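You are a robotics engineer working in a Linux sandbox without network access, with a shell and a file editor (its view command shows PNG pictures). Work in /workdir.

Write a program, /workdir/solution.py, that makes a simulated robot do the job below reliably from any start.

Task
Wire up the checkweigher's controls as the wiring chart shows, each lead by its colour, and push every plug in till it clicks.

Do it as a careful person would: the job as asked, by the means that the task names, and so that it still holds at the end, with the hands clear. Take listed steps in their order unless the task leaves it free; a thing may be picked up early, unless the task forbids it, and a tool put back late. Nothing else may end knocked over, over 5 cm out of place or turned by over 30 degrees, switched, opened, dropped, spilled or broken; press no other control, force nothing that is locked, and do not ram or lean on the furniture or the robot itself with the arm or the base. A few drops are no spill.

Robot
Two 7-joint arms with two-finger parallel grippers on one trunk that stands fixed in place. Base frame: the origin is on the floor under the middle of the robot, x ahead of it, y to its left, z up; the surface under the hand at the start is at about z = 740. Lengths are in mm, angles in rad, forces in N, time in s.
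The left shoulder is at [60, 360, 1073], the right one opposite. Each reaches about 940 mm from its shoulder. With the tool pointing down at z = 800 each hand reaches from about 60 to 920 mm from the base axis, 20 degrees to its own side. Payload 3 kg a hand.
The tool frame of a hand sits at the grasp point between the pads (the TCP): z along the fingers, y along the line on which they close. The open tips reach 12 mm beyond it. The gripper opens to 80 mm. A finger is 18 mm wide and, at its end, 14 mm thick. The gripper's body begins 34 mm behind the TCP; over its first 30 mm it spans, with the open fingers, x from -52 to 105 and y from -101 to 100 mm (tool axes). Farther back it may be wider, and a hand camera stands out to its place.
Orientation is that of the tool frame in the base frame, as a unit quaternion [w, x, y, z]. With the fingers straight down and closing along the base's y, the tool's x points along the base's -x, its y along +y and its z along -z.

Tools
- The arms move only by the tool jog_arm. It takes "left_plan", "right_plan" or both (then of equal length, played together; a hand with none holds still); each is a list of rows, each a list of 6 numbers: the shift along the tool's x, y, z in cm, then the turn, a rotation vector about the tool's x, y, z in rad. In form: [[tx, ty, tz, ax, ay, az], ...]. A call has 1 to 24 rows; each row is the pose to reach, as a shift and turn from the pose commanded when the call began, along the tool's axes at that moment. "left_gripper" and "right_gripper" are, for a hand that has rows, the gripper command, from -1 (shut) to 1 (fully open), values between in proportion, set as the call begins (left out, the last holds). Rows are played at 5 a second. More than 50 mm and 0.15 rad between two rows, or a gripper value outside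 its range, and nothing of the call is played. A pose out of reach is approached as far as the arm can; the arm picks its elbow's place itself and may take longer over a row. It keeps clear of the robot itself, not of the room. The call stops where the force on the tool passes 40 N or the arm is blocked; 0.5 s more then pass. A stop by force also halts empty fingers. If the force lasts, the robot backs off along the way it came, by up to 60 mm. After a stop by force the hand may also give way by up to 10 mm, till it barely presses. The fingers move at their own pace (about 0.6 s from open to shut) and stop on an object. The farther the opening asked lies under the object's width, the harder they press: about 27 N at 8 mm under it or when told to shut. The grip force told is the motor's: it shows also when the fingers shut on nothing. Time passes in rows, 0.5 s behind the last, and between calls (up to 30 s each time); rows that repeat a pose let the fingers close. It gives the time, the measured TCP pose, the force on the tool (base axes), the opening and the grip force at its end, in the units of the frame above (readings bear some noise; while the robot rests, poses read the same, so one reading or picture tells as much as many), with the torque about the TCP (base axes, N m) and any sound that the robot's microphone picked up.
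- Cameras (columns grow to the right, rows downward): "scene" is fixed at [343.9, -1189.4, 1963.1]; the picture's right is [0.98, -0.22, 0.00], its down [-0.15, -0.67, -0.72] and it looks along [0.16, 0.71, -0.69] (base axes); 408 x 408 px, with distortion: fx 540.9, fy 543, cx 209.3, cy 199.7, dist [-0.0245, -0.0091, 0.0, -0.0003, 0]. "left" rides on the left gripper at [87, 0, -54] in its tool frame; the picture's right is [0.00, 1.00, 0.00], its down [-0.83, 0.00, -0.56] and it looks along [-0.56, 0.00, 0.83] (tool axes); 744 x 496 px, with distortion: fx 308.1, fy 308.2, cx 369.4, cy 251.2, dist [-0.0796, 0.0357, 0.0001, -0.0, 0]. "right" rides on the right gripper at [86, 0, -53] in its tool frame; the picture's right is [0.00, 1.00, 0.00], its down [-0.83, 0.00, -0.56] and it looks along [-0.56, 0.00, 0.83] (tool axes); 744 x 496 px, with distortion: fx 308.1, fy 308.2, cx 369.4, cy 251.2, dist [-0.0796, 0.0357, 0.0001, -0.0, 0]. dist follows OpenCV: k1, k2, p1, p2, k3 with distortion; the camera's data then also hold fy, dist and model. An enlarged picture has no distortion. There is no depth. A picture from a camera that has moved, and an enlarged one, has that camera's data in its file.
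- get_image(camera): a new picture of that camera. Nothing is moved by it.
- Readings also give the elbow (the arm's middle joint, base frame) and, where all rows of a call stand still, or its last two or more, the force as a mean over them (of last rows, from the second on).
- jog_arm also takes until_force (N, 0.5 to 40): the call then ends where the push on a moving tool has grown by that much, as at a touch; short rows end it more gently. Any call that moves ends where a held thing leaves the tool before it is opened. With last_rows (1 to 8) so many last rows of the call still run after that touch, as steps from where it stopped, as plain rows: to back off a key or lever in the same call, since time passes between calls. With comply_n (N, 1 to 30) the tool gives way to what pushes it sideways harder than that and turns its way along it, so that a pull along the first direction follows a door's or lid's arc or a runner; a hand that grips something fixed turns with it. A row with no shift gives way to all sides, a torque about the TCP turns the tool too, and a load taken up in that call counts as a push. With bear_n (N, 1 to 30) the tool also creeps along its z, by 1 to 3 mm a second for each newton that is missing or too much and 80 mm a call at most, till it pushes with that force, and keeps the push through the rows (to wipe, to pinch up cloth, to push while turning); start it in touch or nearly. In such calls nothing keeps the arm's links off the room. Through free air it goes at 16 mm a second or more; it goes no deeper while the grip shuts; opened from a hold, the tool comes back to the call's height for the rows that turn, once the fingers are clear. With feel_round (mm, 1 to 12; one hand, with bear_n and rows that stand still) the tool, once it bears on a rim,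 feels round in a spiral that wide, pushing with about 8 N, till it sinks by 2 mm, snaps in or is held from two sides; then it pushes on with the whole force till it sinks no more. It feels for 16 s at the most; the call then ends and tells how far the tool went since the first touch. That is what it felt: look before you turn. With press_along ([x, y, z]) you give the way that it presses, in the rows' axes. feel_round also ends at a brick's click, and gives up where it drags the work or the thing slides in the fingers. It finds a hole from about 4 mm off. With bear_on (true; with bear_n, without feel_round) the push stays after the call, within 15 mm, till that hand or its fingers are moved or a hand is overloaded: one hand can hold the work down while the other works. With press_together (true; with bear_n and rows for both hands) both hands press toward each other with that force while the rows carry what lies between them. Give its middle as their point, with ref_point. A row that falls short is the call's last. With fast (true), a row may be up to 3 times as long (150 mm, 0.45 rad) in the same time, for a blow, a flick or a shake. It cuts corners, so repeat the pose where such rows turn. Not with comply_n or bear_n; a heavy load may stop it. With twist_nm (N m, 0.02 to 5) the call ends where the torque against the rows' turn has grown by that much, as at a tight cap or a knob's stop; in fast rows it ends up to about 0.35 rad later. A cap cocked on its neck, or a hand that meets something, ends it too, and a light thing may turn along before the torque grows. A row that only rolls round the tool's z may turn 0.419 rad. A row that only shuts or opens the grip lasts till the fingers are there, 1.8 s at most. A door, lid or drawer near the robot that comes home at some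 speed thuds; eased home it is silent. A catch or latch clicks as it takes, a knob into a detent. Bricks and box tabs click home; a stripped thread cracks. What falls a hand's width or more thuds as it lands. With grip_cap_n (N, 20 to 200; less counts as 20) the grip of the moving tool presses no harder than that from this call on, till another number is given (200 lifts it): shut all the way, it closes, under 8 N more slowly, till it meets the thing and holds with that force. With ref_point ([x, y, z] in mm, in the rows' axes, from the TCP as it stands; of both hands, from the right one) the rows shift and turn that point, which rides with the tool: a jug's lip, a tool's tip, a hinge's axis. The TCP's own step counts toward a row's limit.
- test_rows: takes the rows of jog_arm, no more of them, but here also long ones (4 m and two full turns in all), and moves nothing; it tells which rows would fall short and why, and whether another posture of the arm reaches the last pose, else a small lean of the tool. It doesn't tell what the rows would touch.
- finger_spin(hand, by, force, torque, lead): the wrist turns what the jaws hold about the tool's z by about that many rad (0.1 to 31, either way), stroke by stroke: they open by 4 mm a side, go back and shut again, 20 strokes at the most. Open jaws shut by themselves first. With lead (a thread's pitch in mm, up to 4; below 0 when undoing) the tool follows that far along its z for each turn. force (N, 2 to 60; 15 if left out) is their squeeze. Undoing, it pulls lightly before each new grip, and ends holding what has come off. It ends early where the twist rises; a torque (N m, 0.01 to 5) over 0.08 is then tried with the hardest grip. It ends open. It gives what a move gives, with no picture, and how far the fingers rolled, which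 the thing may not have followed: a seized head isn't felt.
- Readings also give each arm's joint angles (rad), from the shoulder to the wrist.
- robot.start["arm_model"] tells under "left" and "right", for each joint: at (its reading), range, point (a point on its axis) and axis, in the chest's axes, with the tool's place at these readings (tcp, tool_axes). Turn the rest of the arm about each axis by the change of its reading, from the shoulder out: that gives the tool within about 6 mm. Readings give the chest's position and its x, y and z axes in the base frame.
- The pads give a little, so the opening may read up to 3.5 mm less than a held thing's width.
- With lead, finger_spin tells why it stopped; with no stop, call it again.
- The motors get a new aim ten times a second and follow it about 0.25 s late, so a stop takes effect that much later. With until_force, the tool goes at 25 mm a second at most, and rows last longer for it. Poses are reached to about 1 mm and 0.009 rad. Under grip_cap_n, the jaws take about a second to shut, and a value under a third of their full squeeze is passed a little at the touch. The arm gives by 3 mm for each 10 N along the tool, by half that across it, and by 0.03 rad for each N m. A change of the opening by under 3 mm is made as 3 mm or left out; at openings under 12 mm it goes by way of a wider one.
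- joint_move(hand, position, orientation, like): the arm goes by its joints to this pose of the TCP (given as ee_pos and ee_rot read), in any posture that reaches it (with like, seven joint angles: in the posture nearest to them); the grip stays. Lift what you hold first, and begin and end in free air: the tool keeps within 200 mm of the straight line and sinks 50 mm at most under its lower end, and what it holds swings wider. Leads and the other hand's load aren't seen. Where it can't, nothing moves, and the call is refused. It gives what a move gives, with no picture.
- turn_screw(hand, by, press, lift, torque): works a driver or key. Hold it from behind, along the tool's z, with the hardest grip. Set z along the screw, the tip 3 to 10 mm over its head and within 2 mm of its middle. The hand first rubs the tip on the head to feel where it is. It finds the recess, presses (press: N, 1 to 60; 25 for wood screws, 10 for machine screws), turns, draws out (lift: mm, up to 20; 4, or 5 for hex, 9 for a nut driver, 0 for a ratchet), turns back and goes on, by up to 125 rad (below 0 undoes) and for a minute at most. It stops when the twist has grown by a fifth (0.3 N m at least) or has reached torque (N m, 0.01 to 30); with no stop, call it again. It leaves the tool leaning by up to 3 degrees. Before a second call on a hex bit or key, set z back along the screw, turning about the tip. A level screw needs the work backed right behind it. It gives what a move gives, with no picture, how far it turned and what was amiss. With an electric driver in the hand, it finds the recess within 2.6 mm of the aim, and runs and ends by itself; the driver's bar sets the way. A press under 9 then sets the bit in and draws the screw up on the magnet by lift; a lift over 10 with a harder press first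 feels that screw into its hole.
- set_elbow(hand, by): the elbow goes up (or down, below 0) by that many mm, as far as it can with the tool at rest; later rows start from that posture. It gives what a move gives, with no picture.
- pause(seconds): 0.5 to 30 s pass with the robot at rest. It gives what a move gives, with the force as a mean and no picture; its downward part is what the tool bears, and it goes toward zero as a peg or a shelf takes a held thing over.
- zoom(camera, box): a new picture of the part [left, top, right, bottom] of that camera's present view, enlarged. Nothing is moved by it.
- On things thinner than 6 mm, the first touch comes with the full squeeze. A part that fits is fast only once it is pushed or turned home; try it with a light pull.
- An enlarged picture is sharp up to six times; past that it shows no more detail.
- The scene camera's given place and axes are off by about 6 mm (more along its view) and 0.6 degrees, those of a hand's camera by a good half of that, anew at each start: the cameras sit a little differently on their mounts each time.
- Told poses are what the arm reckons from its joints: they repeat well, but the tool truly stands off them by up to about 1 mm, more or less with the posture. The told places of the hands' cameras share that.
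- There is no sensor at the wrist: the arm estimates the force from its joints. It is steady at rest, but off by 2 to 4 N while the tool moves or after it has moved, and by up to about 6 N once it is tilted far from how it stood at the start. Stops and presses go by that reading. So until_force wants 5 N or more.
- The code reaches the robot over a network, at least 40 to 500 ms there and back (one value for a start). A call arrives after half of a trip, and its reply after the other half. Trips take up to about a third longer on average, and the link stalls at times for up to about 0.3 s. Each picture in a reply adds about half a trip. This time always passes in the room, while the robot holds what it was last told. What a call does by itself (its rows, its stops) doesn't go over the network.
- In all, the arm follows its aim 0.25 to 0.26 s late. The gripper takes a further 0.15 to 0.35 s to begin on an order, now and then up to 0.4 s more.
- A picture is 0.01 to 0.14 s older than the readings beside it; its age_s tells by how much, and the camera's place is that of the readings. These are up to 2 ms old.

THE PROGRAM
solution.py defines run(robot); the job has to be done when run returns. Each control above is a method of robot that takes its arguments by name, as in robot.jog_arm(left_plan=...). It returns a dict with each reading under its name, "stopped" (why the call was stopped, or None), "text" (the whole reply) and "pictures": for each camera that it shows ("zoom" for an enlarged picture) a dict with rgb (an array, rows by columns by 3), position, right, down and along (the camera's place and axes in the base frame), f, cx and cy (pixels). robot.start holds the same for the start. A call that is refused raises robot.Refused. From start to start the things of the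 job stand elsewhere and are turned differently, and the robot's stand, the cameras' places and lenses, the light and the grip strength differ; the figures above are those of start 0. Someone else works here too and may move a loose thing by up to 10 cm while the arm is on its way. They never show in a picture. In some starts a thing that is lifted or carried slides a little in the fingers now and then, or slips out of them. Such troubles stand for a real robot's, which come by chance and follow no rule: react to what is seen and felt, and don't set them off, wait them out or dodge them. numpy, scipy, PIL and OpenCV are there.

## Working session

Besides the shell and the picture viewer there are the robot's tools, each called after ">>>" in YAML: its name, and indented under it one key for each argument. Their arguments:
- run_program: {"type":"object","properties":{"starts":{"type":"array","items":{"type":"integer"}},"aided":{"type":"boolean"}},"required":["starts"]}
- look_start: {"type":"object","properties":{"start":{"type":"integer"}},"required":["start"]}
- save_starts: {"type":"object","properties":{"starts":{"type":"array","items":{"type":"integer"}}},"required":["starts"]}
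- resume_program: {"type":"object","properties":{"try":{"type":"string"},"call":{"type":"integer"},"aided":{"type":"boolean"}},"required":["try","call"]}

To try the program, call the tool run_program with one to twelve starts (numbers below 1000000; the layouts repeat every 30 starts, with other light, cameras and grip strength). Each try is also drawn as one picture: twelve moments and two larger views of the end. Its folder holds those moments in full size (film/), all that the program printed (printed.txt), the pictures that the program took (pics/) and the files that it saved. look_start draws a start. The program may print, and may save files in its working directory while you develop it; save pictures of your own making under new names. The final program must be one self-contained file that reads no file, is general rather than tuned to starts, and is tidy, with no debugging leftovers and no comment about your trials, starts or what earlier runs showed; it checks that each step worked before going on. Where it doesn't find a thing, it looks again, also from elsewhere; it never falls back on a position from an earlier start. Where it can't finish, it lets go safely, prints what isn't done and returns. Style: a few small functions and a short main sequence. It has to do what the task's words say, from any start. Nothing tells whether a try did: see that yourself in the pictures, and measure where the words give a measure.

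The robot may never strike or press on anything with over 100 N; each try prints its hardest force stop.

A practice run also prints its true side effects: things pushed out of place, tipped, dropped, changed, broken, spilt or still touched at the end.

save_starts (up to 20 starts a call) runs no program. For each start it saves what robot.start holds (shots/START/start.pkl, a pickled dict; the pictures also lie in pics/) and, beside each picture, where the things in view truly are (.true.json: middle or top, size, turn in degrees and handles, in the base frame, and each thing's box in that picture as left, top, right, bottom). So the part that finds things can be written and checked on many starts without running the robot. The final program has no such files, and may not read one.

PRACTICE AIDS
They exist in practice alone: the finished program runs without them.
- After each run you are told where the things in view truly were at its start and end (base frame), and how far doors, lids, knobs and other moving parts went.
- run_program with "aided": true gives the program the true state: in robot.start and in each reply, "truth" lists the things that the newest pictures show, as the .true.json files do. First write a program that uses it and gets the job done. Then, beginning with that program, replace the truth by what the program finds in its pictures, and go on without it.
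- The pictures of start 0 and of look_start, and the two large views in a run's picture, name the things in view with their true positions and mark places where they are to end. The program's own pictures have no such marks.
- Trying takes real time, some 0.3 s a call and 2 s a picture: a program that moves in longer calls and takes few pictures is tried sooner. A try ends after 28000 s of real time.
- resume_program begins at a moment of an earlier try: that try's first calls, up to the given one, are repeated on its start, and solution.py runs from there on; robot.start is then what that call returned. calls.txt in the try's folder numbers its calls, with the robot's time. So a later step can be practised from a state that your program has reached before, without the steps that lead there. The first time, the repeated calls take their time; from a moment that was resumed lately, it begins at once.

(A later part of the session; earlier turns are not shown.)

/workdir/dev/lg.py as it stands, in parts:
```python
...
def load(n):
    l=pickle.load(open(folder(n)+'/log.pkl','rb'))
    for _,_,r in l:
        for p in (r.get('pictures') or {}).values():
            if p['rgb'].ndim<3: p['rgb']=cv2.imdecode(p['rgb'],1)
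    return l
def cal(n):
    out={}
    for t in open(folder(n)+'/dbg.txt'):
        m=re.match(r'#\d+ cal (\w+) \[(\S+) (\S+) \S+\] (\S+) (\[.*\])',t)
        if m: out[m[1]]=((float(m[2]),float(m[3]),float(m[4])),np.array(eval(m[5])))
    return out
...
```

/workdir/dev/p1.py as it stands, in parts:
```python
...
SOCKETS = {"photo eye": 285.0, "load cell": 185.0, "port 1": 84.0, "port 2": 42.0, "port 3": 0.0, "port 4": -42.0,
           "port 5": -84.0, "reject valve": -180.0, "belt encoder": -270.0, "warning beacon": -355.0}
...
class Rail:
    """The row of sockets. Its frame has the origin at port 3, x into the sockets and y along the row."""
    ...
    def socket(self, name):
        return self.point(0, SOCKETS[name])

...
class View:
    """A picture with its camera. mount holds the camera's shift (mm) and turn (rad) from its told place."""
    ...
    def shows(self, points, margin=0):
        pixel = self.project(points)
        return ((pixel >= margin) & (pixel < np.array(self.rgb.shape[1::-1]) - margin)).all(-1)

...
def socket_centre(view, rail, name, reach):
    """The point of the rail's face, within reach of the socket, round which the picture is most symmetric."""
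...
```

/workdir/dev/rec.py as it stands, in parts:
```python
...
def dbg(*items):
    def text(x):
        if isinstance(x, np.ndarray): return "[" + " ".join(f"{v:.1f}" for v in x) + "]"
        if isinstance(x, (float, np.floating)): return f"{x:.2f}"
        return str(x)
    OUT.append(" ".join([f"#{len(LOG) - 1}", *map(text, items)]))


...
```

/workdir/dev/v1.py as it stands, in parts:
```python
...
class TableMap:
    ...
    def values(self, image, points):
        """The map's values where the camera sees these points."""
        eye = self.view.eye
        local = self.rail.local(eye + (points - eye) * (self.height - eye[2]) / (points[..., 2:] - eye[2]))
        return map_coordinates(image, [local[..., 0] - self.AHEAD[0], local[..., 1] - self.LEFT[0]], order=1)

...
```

View /workdir/v/b.png

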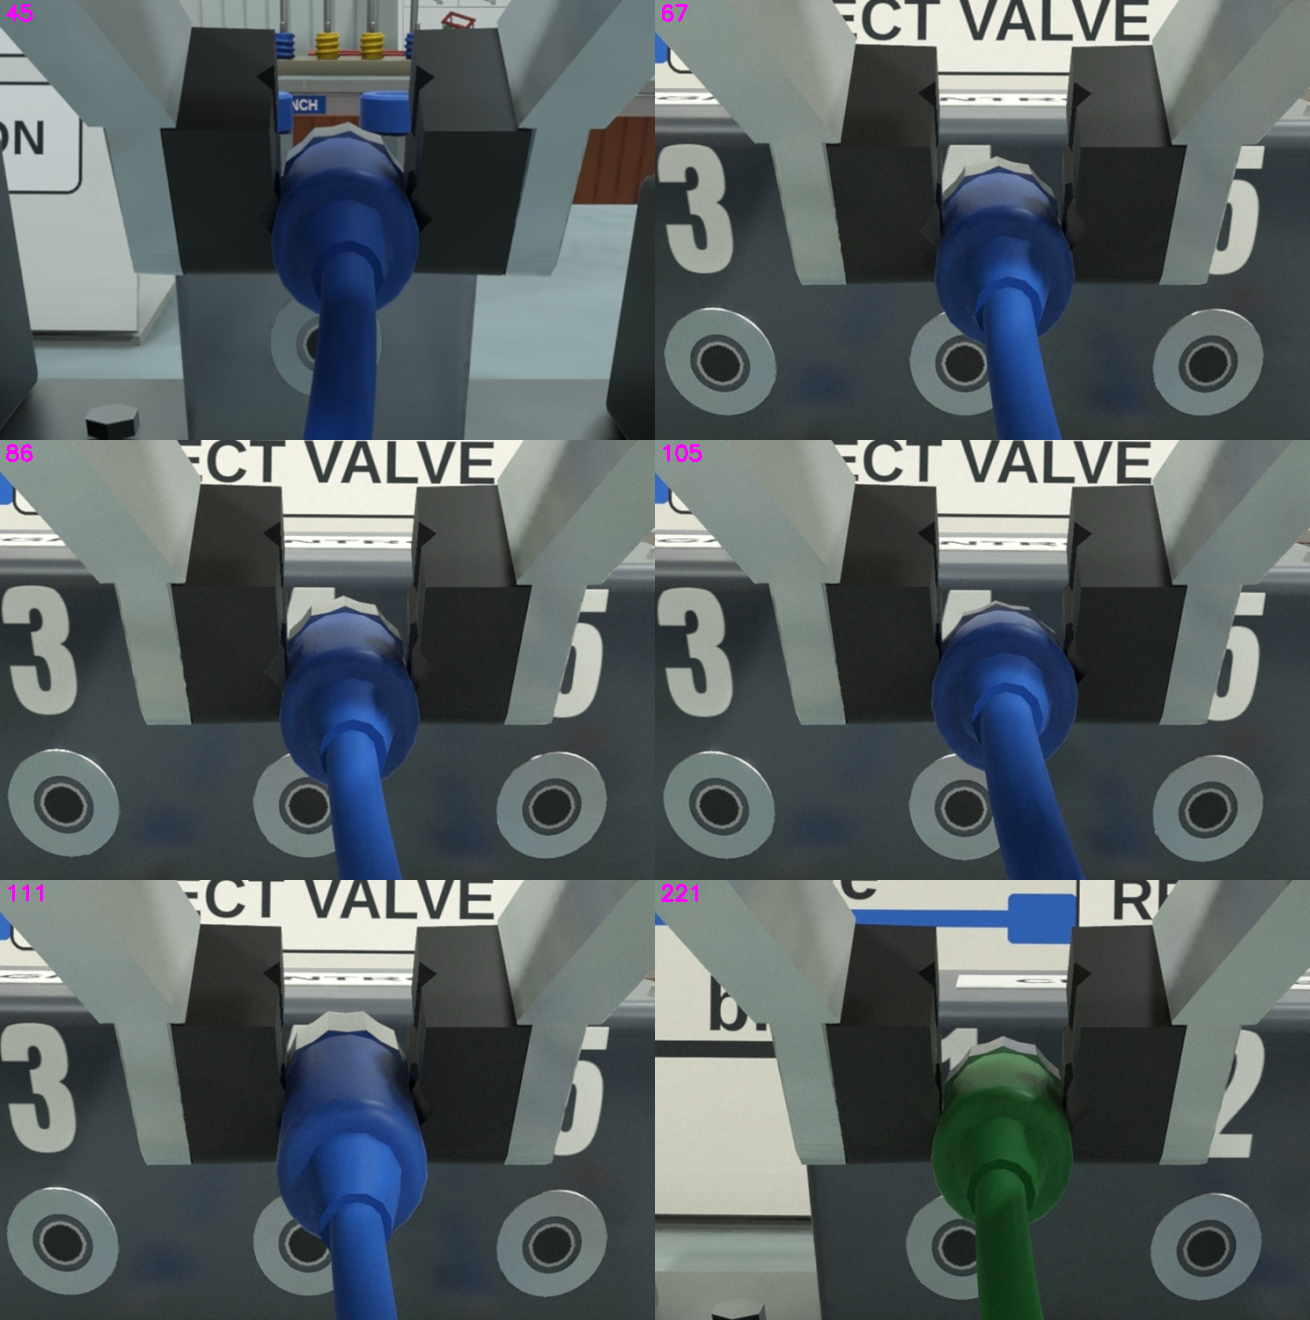

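```bash
cd /workdir; cat > dev/c3.py <<'EOF'
import sys; sys.path.insert(0,'dev')
from lg import *
exec(open('dev/p1.py').read()+open('dev/p2.py').read())
np.set_printoptions(precision=2,suppress=True,linewidth=200)
l=load(sys.argv[1]); side=sys.argv[2]; rail=Rail(float(sys.argv[3]),float(sys.argv[4]),0); c=cal(sys.argv[1])[side]
last=None; n=0
for i,(name,kw,r) in enumerate(l[:int(sys.argv[5])]):
    if side+'_ee_pos' in r: last=r
    if kw.get('camera')==side:
        p=list(r['pictures'].values())[0]; v=View(p); out=[]
        for nm in SOCKETS:
            if v.shows(rail.socket(nm),25) and abs(SOCKETS[nm]+rail.origin[1]-last[side+'_ee_pos'][1])<90:
                q=socket_centre(v,rail,nm,10); 
                if q is not None:
                    v2=View(p,c[1]); r2=Rail(*c[0]); q2=socket_centre(v2,r2,nm,10)
                    out.append(f"{nm[-6:]}{(q-rail.socket(nm))[1:]}{(q2-r2.socket(nm))[1:] if q2 is not None else ''}")
        if out: print(i,name[:4],last[side+'_ee_pos'],np.array(last[side+'_joint angles']),*out[:2])
EOF
python3 dev/c3.py 24:106 left 760 130 560; sed -n 1,60p runs/024_start106/printed.txt | head; python3 - <<'EOF'
import glob,re,numpy as np
M=[];
for d in sorted(glob.glob('/workdir/runs/02[0134]_start*')):
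    c={}
    for t in open(d+'/dbg.txt'):
        m=re.match(r'#\d+ cal (\w+) \[(\S+) (\S+) \S+\] (\S+) (\[.*\])',t)
        if m: c[m[1]]=[float(m[2]),float(m[3]),float(m[4]),*eval(m[5])]
    for s,v in c.items():
        v[0]=(v[0]-660+25)%50-25; v[1]=(v[1]-30+25)%50-25; M.append((d[-12:],s,v))
a=np.array([m[2] for m in M]); np.set_printoptions(precision=4,suppress=True,linewidth=200)
print(len(a),a.mean(0),a.std(0),sep='\n')
for m in M:
    if abs(m[2][0])>1.3 or abs(m[2][1])>1.3: print(m[0],m[1],np.array(m[2]))
EOF
```

```text
4 get_ [499.0, 59.9, 910.0] [ 0.2   0.16  0.38  2.42 -0.65  0.37  1.15] port 3[-4.9   1.99][-0.46 -0.92] port 4[-5.18  1.62][-0.62 -1.34]
6 get_ [688.0, 163.8, 869.1] [ 0.07  0.58  0.26  1.82 -0.32  0.73  1.14] port 1[-4.53  2.36][ 1.   -0.29] port 2[-4.15  2.39][ 1.44 -0.05]
8 get_ [668.4, 164.1, 829.4] [ 0.21  0.57  0.03  2.06 -0.92  0.15  1.11] port 1[-4.75  1.11][-0.35 -0.45] port 2[-5.08  1.17][-0.39 -0.45]
10 get_ [668.0, 354.1, 828.9] [-0.2   0.53  0.09  2.19 -0.88 -0.01  0.75] to eye[-4.77  1.64][-0.01 -0.32] d cell[-4.98  1.81][-0.15 -0.36]
12 get_ [687.4, 353.6, 869.7] [-0.72  0.64  0.76  1.95 -0.58  0.71 -0.25] to eye[-3.19  4.64][0.74 0.79] d cell[-2.77  4.51][0.32 0.42]
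14 get_ [687.9, 133.9, 869.0] [-0.07  0.65  0.47  1.77 -0.5   0.79  1.28] port 1[-4.78  3.55][0.58 0.93] port 2[-4.52  3.51][0.89 1.11]
16 get_ [667.8, 134.0, 829.5] [ 0.05  0.61  0.26  2.   -1.12  0.27  1.28] port 1[-4.69  1.57][-0.52  0.15] port 2[-4.85  1.64][-0.43  0.14]
18 get_ [668.3, 324.0, 829.8] [-0.28  0.55  0.21  2.14 -1.13  0.07  0.99] d cell[-4.81  1.91][-0.06 -0.13]
20 get_ [687.8, 324.1, 869.5] [-0.71  0.68  0.81  1.94 -0.64  0.73 -0.17] d cell[-2.7   4.46][0.64 0.64]
58 get_ [679.3, 132.8, 876.7] [-2.05 -0.81  2.27  1.74  0.74  0.96  0.24] port 1[-0.04 -2.93][ 4.92 -5.86] port 2[-0.09 -3.08][ 4.88 -5.86]
67 zoom [704.1, 82.8, 817.9] [-2.06 -0.9   2.49  1.81  0.85  0.29 -0.07] port 3[-0.73 -2.77][ 3.4  -3.82] port 5[-1.75 -3.16][ 3.56 -4.34]
74 get_ [569.8, 15.1, 929.1] [-1.69 -0.59  2.19  1.92  0.6   0.94  0.2 ] port 4[-1.25 -1.68][ 3.1  -4.87] port 5[-1.34 -1.91][ 3.1  -5.09]
77 get_ [660.0, 105.9, 876.9] [-1.98 -0.79  2.26  1.77  0.74  0.95  0.22] port 2[-0.02 -2.79][ 4.76 -5.65] port 3[-0.27 -2.99][ 4.58 -5.72]
86 zoom [704.1, 82.9, 817.8] [-2.05 -0.9   2.48  1.81  0.88  0.29 -0.09] port 3[-0.57 -2.6 ][ 3.53 -3.62] port 5[-1.54 -2.96][ 3.76 -4.15]
93 get_ [569.6, 15.3, 930.0] [-1.67 -0.61  2.16  1.92  0.62  0.95  0.19] port 4[-0.88 -1.67][ 3.5  -4.88] port 5[-1.   -1.96][ 3.47 -5.15]
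96 get_ [640.4, 99.9, 877.0] [-1.89 -0.79  2.2   1.83  0.79  0.95  0.4 ] port 2[-0.37 -2.59][ 4.58 -5.71] port 3[-0.49 -2.92][ 4.51 -5.89]
105 zoom [704.7, 83.1, 818.4] [-2.05 -0.9   2.48  1.81  0.88  0.3  -0.09] port 3[-0.61 -2.84][ 3.49 -3.86] port 5[-1.66 -3.25][ 3.66 -4.42]
111 zoom [704.6, 82.9, 817.9] [-2.05 -0.9   2.48  1.81  0.87  0.3  -0.09] port 3[-0.63 -2.92][ 3.48 -3.96] port 5[-1.65 -3.32][ 3.66 -4.51]
118 zoom [703.9, 83.1, 817.7] [-2.05 -0.9   2.48  1.81  0.87  0.29 -0.09] port 3[-0.72 -2.61][ 3.43 -3.65] port 5[-1.67 -2.96][ 3.66 -4.15]
125 zoom [704.0, 83.2, 818.1] [-2.04 -0.91  2.46  1.81  0.89  0.3  -0.1 ] port 3[-0.57 -3.02][ 3.54 -4.05] port 5[-1.6  -3.41][ 3.72 -4.6 ]
132 get_ [570.6, 15.7, 929.9] [-1.66 -0.61  2.16  1.92  0.63  0.95  0.18] port 4[-0.71 -2.14][ 3.64 -5.34] port 5[-0.87 -2.28][ 3.59 -5.45]
135 get_ [613.9, 105.6, 876.9] [-1.81 -0.74  2.15  1.94  0.81  0.91  0.47] port 2[-0.2  -2.97][ 4.85 -6.4 ] port 3[-0.28 -3.24][ 4.81 -6.49]
144 zoom [705.0, 82.9, 818.6] [-2.06 -0.89  2.49  1.81  0.85  0.29 -0.07] port 3[-0.6  -2.55][ 3.51 -3.55] port 5[-1.54 -2.92][ 3.76 -4.08]
151 get_ [570.9, 15.0, 929.1] [-1.66 -0.62  2.16  1.92  0.63  0.96  0.18] port 4[-0.76 -1.65][ 3.59 -4.84] port 5[-0.93 -1.91][ 3.52 -5.09]
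154 get_ [607.0, 109.0, 877.1] [-1.78 -0.74  2.13  1.97  0.81  0.91  0.51] port 2[-0.28 -2.76][ 4.87 -6.3 ] port 3[-0.41 -2.96][ 4.77 -6.32]
163 zoom [705.0, 82.9, 817.7] [-2.06 -0.9   2.48  1.81  0.83  0.29 -0.06] port 3[-0.7  -2.79][ 3.43 -3.84] port 5[-1.73 -3.15][ 3.6  -4.33]
170 get_ [571.2, 14.2, 929.7] [-1.69 -0.6   2.19  1.91  0.61  0.95  0.2 ] port 4[-1.05 -1.62][ 3.33 -4.82] port 5[-1.23 -1.7 ][ 3.24 -4.89]
173 get_ [604.0, 107.0, 877.2] [-1.77 -0.73  2.13  1.98  0.81  0.91  0.67] port 2[-0.38 -2.47][ 4.97 -6.11] port 3[-0.29 -2.76][ 5.08 -6.14]
182 zoom [704.7, 83.2, 817.4] [-2.09 -0.88  2.52  1.81  0.78  0.28 -0.02] port 3[-0.97 -2.46][ 3.16 -3.51] port 5[-1.93 -2.8 ][ 3.4 -4. ]
189 get_ [570.4, 14.7, 929.1] [-1.71 -0.59  2.21  1.92  0.58  0.94  0.22] port 4[-1.05 -1.71][ 3.33 -4.92] port 5[-1.22 -1.89][ 3.24 -5.1 ]
192 get_ [601.9, 107.6, 877.1] [-1.77 -0.72  2.14  1.99  0.8   0.89  0.72] port 2[-0.34 -2.6 ][ 5.08 -6.23] port 5[-0.59 -3.44][ 5.07 -6.32]
201 zoom [704.9, 82.5, 817.5] [-2.11 -0.87  2.54  1.82  0.74  0.26  0.01] port 3[-1.12 -2.59][ 3.   -3.62] port 5[-2.06 -2.94][ 3.26 -4.12]
208 get_ [571.8, 260.5, 930.1] [-1.84 -0.29  2.03  2.3   0.38  0.75 -0.09] d cell[-1.8  -0.52][ 2.97 -5.05] port 1[-2.22 -1.24][ 2.26 -5.76]
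212 get_ [629.1, 203.7, 876.4] [-2.07 -0.58  2.31  2.03  0.61  0.8  -0.28] port 1[-1.97 -2.52][ 2.4  -6.09] port 2[-2.24 -2.92][ 2.15 -6.51]
221 zoom [705.2, 209.1, 817.8] [-2.06 -0.92  2.33  1.92  1.32  0.37 -0.6 ] port 2[-1.1  -3.75][ 3.99 -5.26]
228 get_ [571.9, 260.0, 930.2] [-1.64 -0.53  1.81  2.27  0.69  0.87 -0.29] d cell[-0.65 -2.  ][ 4.13 -6.56] port 1[-1.24 -2.73][ 3.24 -7.26]
232 get_ [607.8, 208.4, 876.9] [-1.84 -0.69  2.07  2.1   0.82  0.87 -0.28] port 1[-0.82 -3.08][ 3.67 -6.82] port 2[-1.12 -3.43][ 3.4  -7.17]
241 zoom [705.3, 209.4, 817.7] [-2.06 -0.92  2.33  1.91  1.32  0.37 -0.6 ] port 2[-1.   -3.87][ 4.09 -5.38]
248 get_ [572.2, 260.5, 929.7] [-1.64 -0.54  1.81  2.26  0.7   0.88 -0.3 ] d cell[-0.36 -1.99][ 4.41 -6.55] port 1[-0.99 -2.79][ 3.48 -7.33]
252 get_ [608.3, 208.7, 877.0] [-1.84 -0.69  2.06  2.09  0.83  0.87 -0.29] port 1[-0.9  -2.93][ 3.6  -6.66] port 2[-1.14 -3.34][ 3.38 -7.08]
261 zoom [705.0, 208.8, 817.5] [-2.07 -0.9   2.35  1.92  1.3   0.36 -0.6 ] port 2[-1.01 -3.62][ 4.06 -5.13]
268 get_ [572.1, 260.4, 929.7] [-1.64 -0.54  1.81  2.26  0.7   0.88 -0.3 ] d cell[-0.65 -2.45][ 4.12 -7.03] port 1[-1.3  -3.27][ 3.17 -7.83]
272 get_ [607.5, 208.5, 876.9] [-1.84 -0.69  2.07  2.1   0.83  0.87 -0.3 ] port 1[-0.74 -3.15][ 3.74 -6.88] port 2[-1.08 -3.48][ 3.41 -7.22]
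281 zoom [705.3, 209.2, 817.5] [-2.08 -0.9   2.35  1.92  1.3   0.36 -0.6 ] port 2[-1.14 -3.7 ][ 3.95 -5.21]
288 get_ [571.7, 260.0, 929.9] [-1.64 -0.53  1.81  2.26  0.69  0.88 -0.29] d cell[-0.77 -1.92][ 4.01 -6.49] port 1[-1.29 -2.75][ 3.19 -7.3 ]
292 get_ [608.4, 208.4, 877.3] [-1.84 -0.69  2.07  2.09  0.82  0.87 -0.28] port 1[-1.12 -3.26][ 3.39 -7.02] port 2[-1.45 -3.55][ 3.07 -7.31]
301 zoom [705.2, 209.6, 817.3] [-2.08 -0.9   2.36  1.92  1.29  0.35 -0.6 ] port 2[-1.27 -3.65][ 3.81 -5.17]
308 get_ [572.0, 260.2, 930.2] [-1.64 -0.53  1.81  2.26  0.68  0.87 -0.29] d cell[-0.45 -1.9 ][ 4.35 -6.48] port 1[-1.04 -2.73][ 3.45 -7.29]
312 get_ [608.2, 209.2, 876.9] [-1.85 -0.69  2.07  2.1   0.82  0.86 -0.28] port 1[-0.85 -3.26][ 3.64 -6.99] port 2[-1.23 -3.54][ 3.28 -7.28]
321 zoom [704.6, 208.9, 817.2] [-2.09 -0.89  2.37  1.92  1.3   0.35 -0.61] port 2[-1.2  -3.69][ 3.88 -5.2 ]
328 get_ [571.3, 259.8, 930.5] [-1.64 -0.53  1.8   2.27  0.7   0.88 -0.3 ] d cell[-0.39 -1.91][ 4.37 -6.47] port 1[-0.92 -2.7 ][ 3.54 -7.25]
332 get_ [607.9, 209.9, 877.5] [-1.84 -0.69  2.06  2.1   0.83  0.87 -0.28] port 1[-0.95 -3.  ][ 3.55 -6.74] port 2[-1.14 -3.42][ 3.38 -7.16]
341 zoom [704.3, 209.1, 817.5] [-2.06 -0.92  2.34  1.92  1.31  0.36 -0.6 ] port 2[-1.12 -3.48][ 3.98 -5.  ]
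348 get_ [571.1, 259.9, 929.9] [-1.64 -0.53  1.8   2.27  0.69  0.88 -0.29] d cell[-0.56 -2.  ][ 4.21 -6.57] port 1[-1.18 -2.96][ 3.3  -7.51]
352 get_ [609.1, 208.1, 877.4] [-1.84 -0.7   2.07  2.09  0.83  0.87 -0.27] port 1[-0.94 -3.12][ 3.58 -6.84] port 2[-1.22 -3.35][ 3.31 -7.08]
361 zoom [705.3, 209.1, 817.8] [-2.06 -0.91  2.34  1.92  1.31  0.36 -0.6 ] port 2[-0.95 -3.67][ 4.16 -5.18]
368 get_ [571.5, 289.2, 930.4] [-1.68 -0.51  1.8   2.28  0.67  0.86 -0.34] d cell[-0.92 -2.22][ 3.76 -6.94] port 1[-1.54 -2.86][ 2.85 -7.56]
372 get_ [656.1, 406.9, 877.2] [-2.27 -0.74  2.12  1.98  0.81  0.91 -0.63] to eye[-1.32 -4.12][ 3.31 -8.75]
388 get_ [571.5, 289.3, 930.5] [-1.66 -0.56  1.77  2.28  0.73  0.9  -0.38] d cell[-0.68 -2.77][ 4.01 -7.51] port 1[-1.4  -3.42][ 3.   -8.13]
392 get_ [633.7, 407.9, 877.3] [-2.2  -0.72  2.06  2.06  0.84  0.89 -0.66] to eye[-0.95 -4.09][ 3.62 -8.75]
408 get_ [571.7, 289.2, 930.7] [-1.65 -0.59  1.76  2.27  0.75  0.91 -0.39] d cell[-0.48 -3.05][ 4.22 -7.81] port 1[-1.12 -3.72][ 3.28 -8.45]
412 get_ [612.9, 409.3, 878.3] [-2.13 -0.7   2.01  2.14  0.85  0.87 -0.65] to eye[-1.1 -4. ][ 3.47 -8.73]
428 get_ [570.7, 289.4, 930.4] [-1.66 -0.54  1.78  2.28  0.71  0.88 -0.36] d cell[-0.62 -2.49][ 4.08 -7.22] port 1[-1.25 -3.25][ 3.16 -7.95]
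432 get_ [611.4, 410.6, 877.7] [-2.15 -0.67  2.04  2.15  0.82  0.85 -0.64] to eye[-1.3  -3.85][ 3.26 -8.56]
448 get_ [571.5, 289.6, 930.7] [-1.66 -0.54  1.78  2.28  0.7   0.88 -0.35] d cell[-0.75 -2.68][ 3.94 -7.4 ] port 1[-1.48 -3.48][ 2.94 -8.17]
452 get_ [610.0, 409.1, 877.4] [-2.15 -0.66  2.04  2.15  0.82  0.85 -0.64] to eye[-1.4  -3.75][ 3.14 -8.47]
468 get_ [571.0, 289.1, 930.7] [-1.66 -0.54  1.78  2.28  0.7   0.88 -0.36] d cell[-0.7  -2.14][ 3.99 -6.88] port 1[-1.18 -3.09][ 3.22 -7.81]
472 get_ [610.3, 408.9, 877.6] [-2.15 -0.66  2.04  2.16  0.82  0.84 -0.64] to eye[-1.19 -3.7 ][ 3.36 -8.39]
488 get_ [571.1, 289.2, 930.7] [-1.66 -0.54  1.77  2.28  0.71  0.87 -0.36] d cell[-0.81 -2.61][ 3.88 -7.32] port 1[-1.32 -3.25][ 3.1  -7.94]
492 get_ [610.7, 409.1, 878.0] [-2.15 -0.67  2.04  2.15  0.82  0.85 -0.64] to eye[-1.15 -3.73][ 3.41 -8.45]
508 get_ [571.5, 288.9, 930.6] [-1.66 -0.54  1.78  2.28  0.71  0.87 -0.36] d cell[-0.66 -2.49][ 4.03 -7.2 ] port 1[-1.28 -3.3 ][ 3.13 -7.98]
512 get_ [610.7, 409.4, 878.0] [-2.15 -0.66  2.04  2.15  0.83  0.84 -0.64] to eye[-1.28 -3.66][ 3.27 -8.35]
528 get_ [569.7, -9.3, 929.3] [-1.61 -0.72  2.09  1.85  0.72  1.03  0.18] port 5[-0.2  -2.37][ 4.19 -5.48]
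532 get_ [627.9, 44.8, 876.4] [-1.84 -0.83  2.21  1.77  0.79  0.98 -0.1 ] port 4[-0.37 -3.18][ 3.87 -5.86] port 5[-0.82 -3.46][ 3.61 -6.18]
541 zoom [703.7, 124.9, 817.6] [-1.93 -1.    2.29  1.83  1.22  0.41 -0.35] port 2[ 0.52 -3.48][ 4.75 -4.64] port 4[-0.5  -3.95][ 4.74 -5.24]
548 get_ [569.5, -8.9, 929.3] [-1.56 -0.78  2.02  1.84  0.8   1.07  0.13] port 5[ 0.07 -2.47][ 4.44 -5.56]
552 get_ [607.1, 63.5, 877.3] [-1.72 -0.83  2.09  1.88  0.87  0.99 -0.08] port 3[ 0.05 -2.88][ 4.33 -5.9 ] port 4[-0.28 -3.26][ 4.1  -6.28]
Not done: the blue lead is not plugged into port 4.
Not done: the green lead is not plugged into port 1.
Not done: the green lead is not plugged into load cell.
Not done: the yellow lead is not plugged into port 2.
Not done: the yellow lead is not plugged into photo eye.
Not done: the red lead is not plugged into port 3.
Not done: the red lead is not plugged into belt encoder.
96
[-0.2552 -0.2594 -0.0273  0.4933 -0.4598  0.1699 -0.0014 -0.0001  0.    ]
[0.6793 2.7313 0.5045 1.8672 3.011  3.5529 0.0097 0.005  0.0039]
/020_start34 right [-1.7   -0.5    0.06  -0.539 -0.603  0.913 -0.006  0.002 -0.006]
/020_start35 right [-1.4    0.8   -0.04   0.417 -1.311  1.262 -0.002  0.003  0.002]
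/020_start39 left [ 0.4    1.4    0.09   0.978  1.918  1.953 -0.003 -0.005  0.006]
/020_start45 left [  0.5   -19.9    -4.85    0.431 -22.733  10.553  -0.092  -0.038   0.012]
/020_start45 right [  0.6   -15.5    -0.09   -1.222  -2.665   0.81    0.003   0.001   0.002]
/021_start37 right [ 0.3    1.4    0.05   0.221 -0.367 -5.992 -0.004 -0.002 -0.005]
/021_start41 right [-0.2   -1.6    0.06   1.23   2.168  1.124  0.     0.004  0.002]
/021_start48 right [ 0.2   -1.3   -0.05  -0.492 -0.459 -3.078 -0.001 -0.     0.   ]
/023_start61 right [-0.6    1.4   -0.05   0.278 -2.444  4.215 -0.001  0.003 -0.002]
/023_start62 right [-1.9    0.6    0.09   0.633 -2.217 -1.545  0.002  0.002 -0.001]
/023_start65 right [ 0.9    1.7   -0.05  -2.001 -0.691 -0.149  0.001 -0.006  0.002]
/023_start68 right [-1.     1.8    0.08  -1.876 -0.384 -3.545 -0.     0.003 -0.   ]
024_start102 right [ 1.4    0.    -0.1   -0.765 -4.216 -3.631  0.003  0.001  0.002]
024_start106 left [ 0.8   -5.5   -0.42  -0.807  0.905  3.069  0.007  0.001  0.004]
024_start106 right [-1.6   -0.4    0.16   1.141 -1.063  1.319 -0.001 -0.002  0.   ]
/024_start77 left [-0.4    1.5   -0.03   2.938  0.922  2.432 -0.002 -0.003 -0.002]
/024_start77 right [ 0.7    2.1   -0.09  -0.487 -1.014 -1.27   0.003 -0.001 -0.005]
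```

```bash
cd /workdir; cat > dev/fl.py <<'EOF'
import sys,glob,pickle,numpy as np
np.set_printoptions(precision=2,suppress=True,linewidth=200)
out={}
for d in sorted(glob.glob('/workdir/runs/02[0134]_start*')):
    l=pickle.load(open(d+'/log.pkl','rb'))
    rows=[(i,r['left_ee_pos'],r['left_joint angles'],r['right_ee_pos'],r['right_joint angles'],'left' if 'left_plan' in kw else 'right' if 'right_plan' in kw else n) for i,(n,kw,r) in enumerate(l) if 'left_ee_pos' in r]
    out[d[-12:].strip('/')]=rows
pickle.dump(out,open('/tmp/joints.pkl','wb'))
for k,rows in out.items():
    s=k
    for side,a,b in (('L',1,2),('R',3,4)):
        J=np.array([r[b] for r in rows if r[a][2]<800 and r[a][0]>640]); 
        s+=f" | {side} j1 {J[:,0].min():.2f}..{J[:,0].max():.2f} j2 {J[:,1].min():.2f}..{J[:,1].max():.2f} j3 {J[:,2].min():.2f}..{J[:,2].max():.2f}"
    print(s)
for r in out['024_start106'][:45]:
    if r[5]!='right': print(r[0],r[1],r[2])
EOF
python3 dev/fl.py
```

```text
020_start30 | L j1 -0.47..0.25 j2 0.63..0.89 j3 0.14..0.49 | R j1 -0.26..0.93 j2 0.62..0.99 j3 -0.50..0.29
020_start31 | L j1 0.06..0.26 j2 0.65..0.84 j3 -0.17..0.38 | R j1 -0.02..0.96 j2 0.63..0.87 j3 -0.51..0.19
020_start32 | L j1 -0.05..0.74 j2 0.65..0.82 j3 -0.25..0.29 | R j1 -0.39..1.05 j2 0.63..0.90 j3 -0.58..0.47
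020_start33 | L j1 0.26..1.02 j2 0.67..0.95 j3 -0.47..0.06 | R j1 -0.15..1.14 j2 0.64..0.95 j3 -0.69..0.27Traceback (most recent call last):
  File "/workdir/dev/fl.py", line 13, in <module>
    s+=f" | {side} j1 {J[:,0].min():.2f}..{J[:,0].max():.2f} j2 {J[:,1].min():.2f}..{J[:,1].max():.2f} j3 {J[:,2].min():.2f}..{J[:,2].max():.2f}"
                       ~^^^^^
IndexError: too many indices for array: array is 1-dimensional, but 2 were indexed
```

```bash
cd /workdir; cat > dev/fl2.py <<'EOF'
import pickle,numpy as np
np.set_printoptions(precision=2,suppress=True,linewidth=200)
out=pickle.load(open('/tmp/joints.pkl','rb'))
for k,rows in out.items():
    s=k
    for side,a,b in (('L',1,2),('R',3,4)):
        J=np.array([r[b] for r in rows if r[a][2]<800 and r[a][0]>590]); 
        if len(J): s+=f" | {side} j1 {J[:,0].min():.2f}..{J[:,0].max():.2f} j2 {J[:,1].min():.2f}..{J[:,1].max():.2f} j3 {J[:,2].min():.2f}..{J[:,2].max():.2f} j5 {J[:,4].min():.2f}..{J[:,4].max():.2f}"
    print(s)
for r in out['024_start106'][:45]:
    if r[5]!='right': print(r[0],r[1],r[2])
EOF
python3 dev/fl2.py
```

```text
020_start30 | L j1 -0.51..0.25 j2 0.62..0.89 j3 0.14..0.52 j5 -1.90..-0.84 | R j1 -0.30..0.93 j2 0.62..0.99 j3 -0.50..0.30 j5 -0.92..0.54
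020_start31 | L j1 0.06..0.57 j2 0.51..0.84 j3 -0.40..0.38 j5 -1.47..-0.72 | R j1 -0.02..0.96 j2 0.63..0.87 j3 -0.51..0.35 j5 -1.35..0.93
020_start32 | L j1 -0.05..0.74 j2 0.58..1.00 j3 -0.49..0.46 j5 -1.28..-0.24 | R j1 -0.71..1.05 j2 0.63..0.90 j3 -0.58..0.51 j5 -1.91..0.93
020_start33 | L j1 0.02..1.02 j2 0.58..0.95 j3 -0.47..0.07 j5 -0.95..0.26 | R j1 -0.15..1.14 j2 0.61..0.95 j3 -0.69..0.56 j5 -1.57..1.91
020_start34 | L j1 0.08..0.66 j2 0.59..0.73 j3 -0.34..0.36 j5 -1.39..-0.76 | R j1 -0.15..0.95 j2 0.57..0.75 j3 -0.74..0.20 j5 -1.69..0.59
020_start35 | L j1 -2.21..0.07 j2 -1.10..0.99 j3 0.09..2.52 j5 -1.56..1.07 | R j1 0.07..0.90 j2 0.62..1.01 j3 -0.44..0.15 j5 -0.85..0.31
020_start36 | L j1 -1.97..1.00 j2 -0.86..0.90 j3 -0.40..2.56 j5 -1.64..2.11 | R j1 -0.39..0.42 j2 0.59..1.31 j3 -0.32..1.17 j5 -1.69..-0.82
020_start39 | L j1 -0.67..0.02 j2 0.57..0.94 j3 0.29..0.70 j5 -1.83..-1.30 | R j1 -0.18..1.15 j2 0.55..0.96 j3 -0.64..0.27 j5 -1.23..0.90
020_start40 | L j1 -0.51..0.12 j2 0.60..0.92 j3 0.13..0.42 j5 -2.03..-1.02 | R j1 0.01..0.74 j2 0.60..0.99 j3 -0.32..0.50 j5 -1.10..0.05
020_start42 | L j1 0.32..0.99 j2 0.58..0.78 j3 -0.43..0.10 j5 -1.12..0.06 | R j1 0.10..2.66 j2 -1.14..0.86 j3 -2.44..0.06 j5 -2.00..0.63
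020_start43 | L j1 -0.63..0.20 j2 0.59..1.05 j3 0.18..0.81 j5 -1.87..-1.18 | R j1 -0.97..0.40 j2 0.56..1.15 j3 -0.31..1.02 j5 -1.78..-0.99
020_start45 | L j1 -2.19..-1.71 j2 -1.00..-0.70 j3 2.34..2.56 j5 1.40..1.92 | R j1 0.18..1.20 j2 0.65..1.05 j3 -0.66..0.41 j5 -0.82..2.59
021_start37 | L j1 0.10..0.77 j2 0.63..0.88 j3 -0.35..0.36 j5 -1.27..-0.11 | R j1 -0.80..0.18 j2 0.62..0.87 j3 0.16..0.66 j5 -1.91..-1.11
021_start38 | L j1 -0.47..-0.01 j2 0.58..0.87 j3 0.21..0.54 j5 -1.61..-1.28 | R j1 -0.11..0.80 j2 0.62..0.88 j3 -0.34..0.15 j5 -1.26..-0.02
021_start41 | L j1 -0.15..0.54 j2 0.60..0.73 j3 -0.38..0.40 j5 -1.52..-0.76 | R j1 -0.17..0.96 j2 0.57..0.79 j3 -0.48..0.09 j5 -1.56..-0.47
021_start44 | L j1 -0.17..0.35 j2 0.63..0.92 j3 0.16..0.36 j5 -1.69..-1.10 | R j1 -0.47..0.18 j2 0.59..0.82 j3 0.05..0.58 j5 -1.89..-0.91
021_start45 | L j1 0.13..0.99 j2 0.64..0.92 j3 -0.49..0.44 j5 -1.31..0.61 | R j1 -0.12..0.85 j2 0.64..0.89 j3 -0.37..0.18 j5 -1.17..0.11
021_start46 | L j1 -0.55..0.22 j2 0.56..0.94 j3 0.11..0.49 j5 -1.89..-1.05 | R j1 0.08..0.79 j2 0.69..1.04 j3 -0.28..0.07 j5 -0.76..-0.05
021_start47 | L j1 -0.51..0.66 j2 0.59..1.06 j3 -0.39..0.82 j5 -1.66..-0.58 | R j1 -0.02..0.66 j2 0.62..0.94 j3 -0.20..0.16 j5 -0.99..-0.25
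021_start48 | L j1 -0.67..0.96 j2 0.60..0.91 j3 -0.41..0.41 j5 -1.50..-0.16 | R j1 0.18..1.03 j2 0.61..1.13 j3 -0.56..0.20 j5 -0.62..0.46
021_start49 | L j1 -0.50..1.01 j2 0.60..0.99 j3 -0.68..0.50 j5 -1.65..-0.01 | R j1 0.00..1.02 j2 0.56..1.06 j3 -0.56..0.11 j5 -0.87..0.55
021_start66 | L j1 -2.27..-1.60 j2 -1.05..-0.77 j3 2.27..2.52 j5 0.87..1.81 | R j1 -0.36..0.41 j2 0.56..1.21 j3 -0.24..1.09 j5 -1.78..-0.77
021_start73 | L j1 -0.61..0.18 j2 0.60..1.03 j3 0.21..0.78 j5 -1.85..-1.17 | R j1 -0.29..0.81 j2 0.58..0.84 j3 -0.36..0.30 j5 -1.46..0.37
021_start75 | L j1 0.14..1.15 j2 0.64..0.98 j3 -0.65..0.45 j5 -1.28..0.83 | R j1 -0.13..0.84 j2 0.64..0.90 j3 -0.36..0.20 j5 -1.14..0.12
023_start60 | L j1 -0.53..0.12 j2 0.62..0.97 j3 0.17..0.55 j5 -1.70..-1.10 | R j1 -0.30..0.91 j2 0.62..0.99 j3 -0.47..0.34 j5 -0.99..0.48
023_start61 | L j1 0.06..0.56 j2 0.51..0.84 j3 -0.40..0.36 j5 -1.45..-0.73 | R j1 -0.01..0.94 j2 0.63..0.86 j3 -0.47..0.35 j5 -1.36..0.82
023_start62 | L j1 -0.05..0.99 j2 0.59..0.98 j3 -0.56..0.46 j5 -1.33..0.84 | R j1 -0.70..0.87 j2 0.63..0.90 j3 -0.41..0.50 j5 -1.90..0.51
023_start63 | L j1 0.05..0.99 j2 0.59..0.94 j3 -0.44..0.04 j5 -0.95..0.17 | R j1 -0.15..1.11 j2 0.60..0.93 j3 -0.64..0.50 j5 -1.54..1.94
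023_start64 | L j1 0.07..0.63 j2 0.60..0.74 j3 -0.35..0.38 j5 -1.38..-0.78 | R j1 -0.12..1.14 j2 0.56..0.83 j3 -0.59..0.36 j5 -1.50..1.08
023_start65 | L j1 -2.15..0.09 j2 -1.03..1.00 j3 0.02..2.52 j5 -1.52..0.85 | R j1 0.08..0.83 j2 0.62..0.98 j3 -0.37..0.08 j5 -0.81..0.13
023_start67 | L j1 0.10..0.76 j2 0.61..0.87 j3 -0.32..0.33 j5 -1.29..-0.05 | R j1 -0.79..0.16 j2 0.57..0.86 j3 0.09..0.65 j5 -1.89..-1.13
023_start68 | L j1 -0.50..-0.04 j2 0.58..0.90 j3 0.24..0.60 j5 -1.62..-1.29 | R j1 -0.10..0.80 j2 0.64..0.94 j3 -0.65..0.51 j5 -1.21..2.07
023_start69 | L j1 -0.66..0.03 j2 0.57..0.93 j3 0.25..0.67 j5 -1.82..-1.29 | R j1 -0.14..1.12 j2 0.54..0.94 j3 -0.61..0.29 j5 -1.69..0.81
023_start70 | L j1 -0.47..0.18 j2 0.60..0.90 j3 0.11..0.35 j5 -2.04..-0.98 | R j1 0.04..0.70 j2 0.62..0.99 j3 -0.41..0.30 j5 -1.03..-0.07
023_start71 | L j1 -0.15..0.64 j2 0.60..0.73 j3 -0.38..0.39 j5 -1.58..-0.76 | R j1 -0.19..0.94 j2 0.59..0.78 j3 -0.46..0.11 j5 -1.41..-0.68
023_start72 | L j1 0.32..0.98 j2 0.59..0.77 j3 -0.41..0.10 j5 -1.15..0.04 | R j1 -1.00..0.30 j2 0.60..1.04 j3 0.13..1.00 j5 -1.81..-1.11
024_start100 | L j1 -0.48..0.14 j2 0.61..0.91 j3 0.21..0.45 j5 -2.03..-1.06 | R j1 -0.01..0.56 j2 0.60..0.99 j3 -0.30..0.36 j5 -1.13..-0.35
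024_start102 | L j1 0.34..0.92 j2 0.58..0.75 j3 -0.38..0.08 j5 -1.16..-0.18 | R j1 -0.20..1.02 j2 0.59..0.77 j3 -0.47..0.33 j5 -1.41..1.00
024_start105 | L j1 0.09..0.97 j2 0.63..0.93 j3 -0.48..0.45 j5 -1.33..0.59 | R j1 -0.43..0.40 j2 0.64..1.28 j3 -0.15..1.10 j5 -1.64..-0.55
024_start106 | L j1 -2.43..-1.59 j2 -1.16..-0.69 j3 2.18..2.78 j5 0.81..2.00 | R j1 0.09..0.76 j2 0.74..1.03 j3 -0.24..0.07 j5 -0.79..-0.11
024_start109 | L j1 -0.44..0.28 j2 0.60..0.98 j3 -0.31..0.45 j5 -1.63..-0.97 | R j1 0.03..0.97 j2 0.56..1.04 j3 -0.53..0.13 j5 -1.15..0.64
024_start74 | L j1 -0.17..0.38 j2 0.63..0.91 j3 0.14..0.33 j5 -1.70..-1.05 | R j1 -1.28..0.32 j2 0.61..1.27 j3 -0.07..1.13 j5 -1.86..-0.69
024_start76 | L j1 -0.59..0.99 j2 0.55..0.95 j3 -0.65..0.62 j5 -1.87..0.66 | R j1 -0.50..0.63 j2 0.70..1.26 j3 -0.05..0.85 j5 -1.50..-0.70
024_start77 | L j1 -0.29..0.65 j2 0.60..0.99 j3 -0.30..0.61 j5 -1.55..-0.58 | R j1 -0.01..0.63 j2 0.62..0.95 j3 -0.17..0.20 j5 -1.01..-0.31
024_start78 | L j1 -0.66..0.89 j2 0.61..0.89 j3 -0.33..0.40 j5 -1.42..-0.21 | R j1 0.17..1.04 j2 0.61..1.13 j3 -0.57..0.25 j5 -0.73..0.47
024_start79 | L j1 -0.42..0.50 j2 0.62..0.99 j3 -0.13..0.49 j5 -1.58..-0.78 | R j1 0.04..0.96 j2 0.56..1.02 j3 -0.49..0.14 j5 -0.94..0.41
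024_start94 | L j1 0.05..0.67 j2 0.59..0.74 j3 -0.35..0.39 j5 -1.38..-0.77 | R j1 0.10..1.09 j2 0.59..0.80 j3 -0.54..0.23 j5 -1.46..1.72
024_start98 | L j1 -0.48..-0.07 j2 0.59..0.87 j3 0.31..0.54 j5 -1.65..-1.30 | R j1 -0.00..0.88 j2 0.56..0.88 j3 -0.39..0.13 j5 -1.30..0.23
0 [487.9, 297.8, 1079.7] [0.052, -0.358, 0.089, 2.426, 0.028, 1.068, 0.117]
3 [499.0, 59.9, 910.0] [0.201, 0.159, 0.379, 2.421, -0.648, 0.374, 1.152]
5 [688.0, 163.8, 869.1] [0.072, 0.581, 0.262, 1.824, -0.323, 0.726, 1.141]
7 [668.4, 164.1, 829.4] [0.211, 0.567, 0.03, 2.059, -0.915, 0.147, 1.115]
9 [668.0, 354.1, 828.9] [-0.201, 0.531, 0.091, 2.185, -0.878, -0.009, 0.747]
11 [687.4, 353.6, 869.7] [-0.717, 0.642, 0.756, 1.95, -0.581, 0.71, -0.246]
13 [687.9, 133.9, 869.0] [-0.065, 0.649, 0.473, 1.768, -0.501, 0.789, 1.283]
15 [667.8, 134.0, 829.5] [0.049, 0.609, 0.255, 1.995, -1.117, 0.269, 1.279]
17 [668.3, 324.0, 829.8] [-0.279, 0.546, 0.215, 2.142, -1.127, 0.068, 0.995]
19 [687.8, 324.1, 869.5] [-0.714, 0.677, 0.81, 1.939, -0.644, 0.735, -0.166]
21 [688.6, 323.7, 889.5] [-0.749, 0.653, 0.857, 1.937, -0.63, 0.771, -0.171]
22 [479.9, 479.5, 1020.6] [-1.222, -0.445, 0.915, 2.492, 0.431, 0.972, -0.609]
57 [679.3, 132.8, 876.7] [-2.054, -0.805, 2.274, 1.735, 0.742, 0.963, 0.243]
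60 [662.3, 127.0, 784.9] [-1.911, -0.967, 2.375, 1.953, 0.916, 0.271, 0.239]
61 [662.7, 126.9, 759.9] [-1.95, -1.011, 2.424, 1.922, 0.946, 0.241, 0.227]
62 [662.3, 127.5, 756.0] [-1.957, -1.018, 2.433, 1.916, 0.951, 0.236, 0.223]
63 [662.3, 127.5, 755.9] [-1.955, -1.018, 2.433, 1.916, 0.951, 0.236, 0.223]
64 [641.5, 120.0, 774.9] [-1.874, -0.96, 2.391, 1.998, 0.948, 0.239, 0.239]
65 [641.9, 120.0, 817.2] [-1.796, -0.897, 2.29, 2.044, 0.899, 0.304, 0.265]
66 [704.1, 82.8, 817.9] [-2.058, -0.897, 2.487, 1.812, 0.85, 0.286, -0.073]
68 [704.2, 82.8, 817.9] [-2.058, -0.897, 2.487, 1.812, 0.85, 0.286, -0.073]
```

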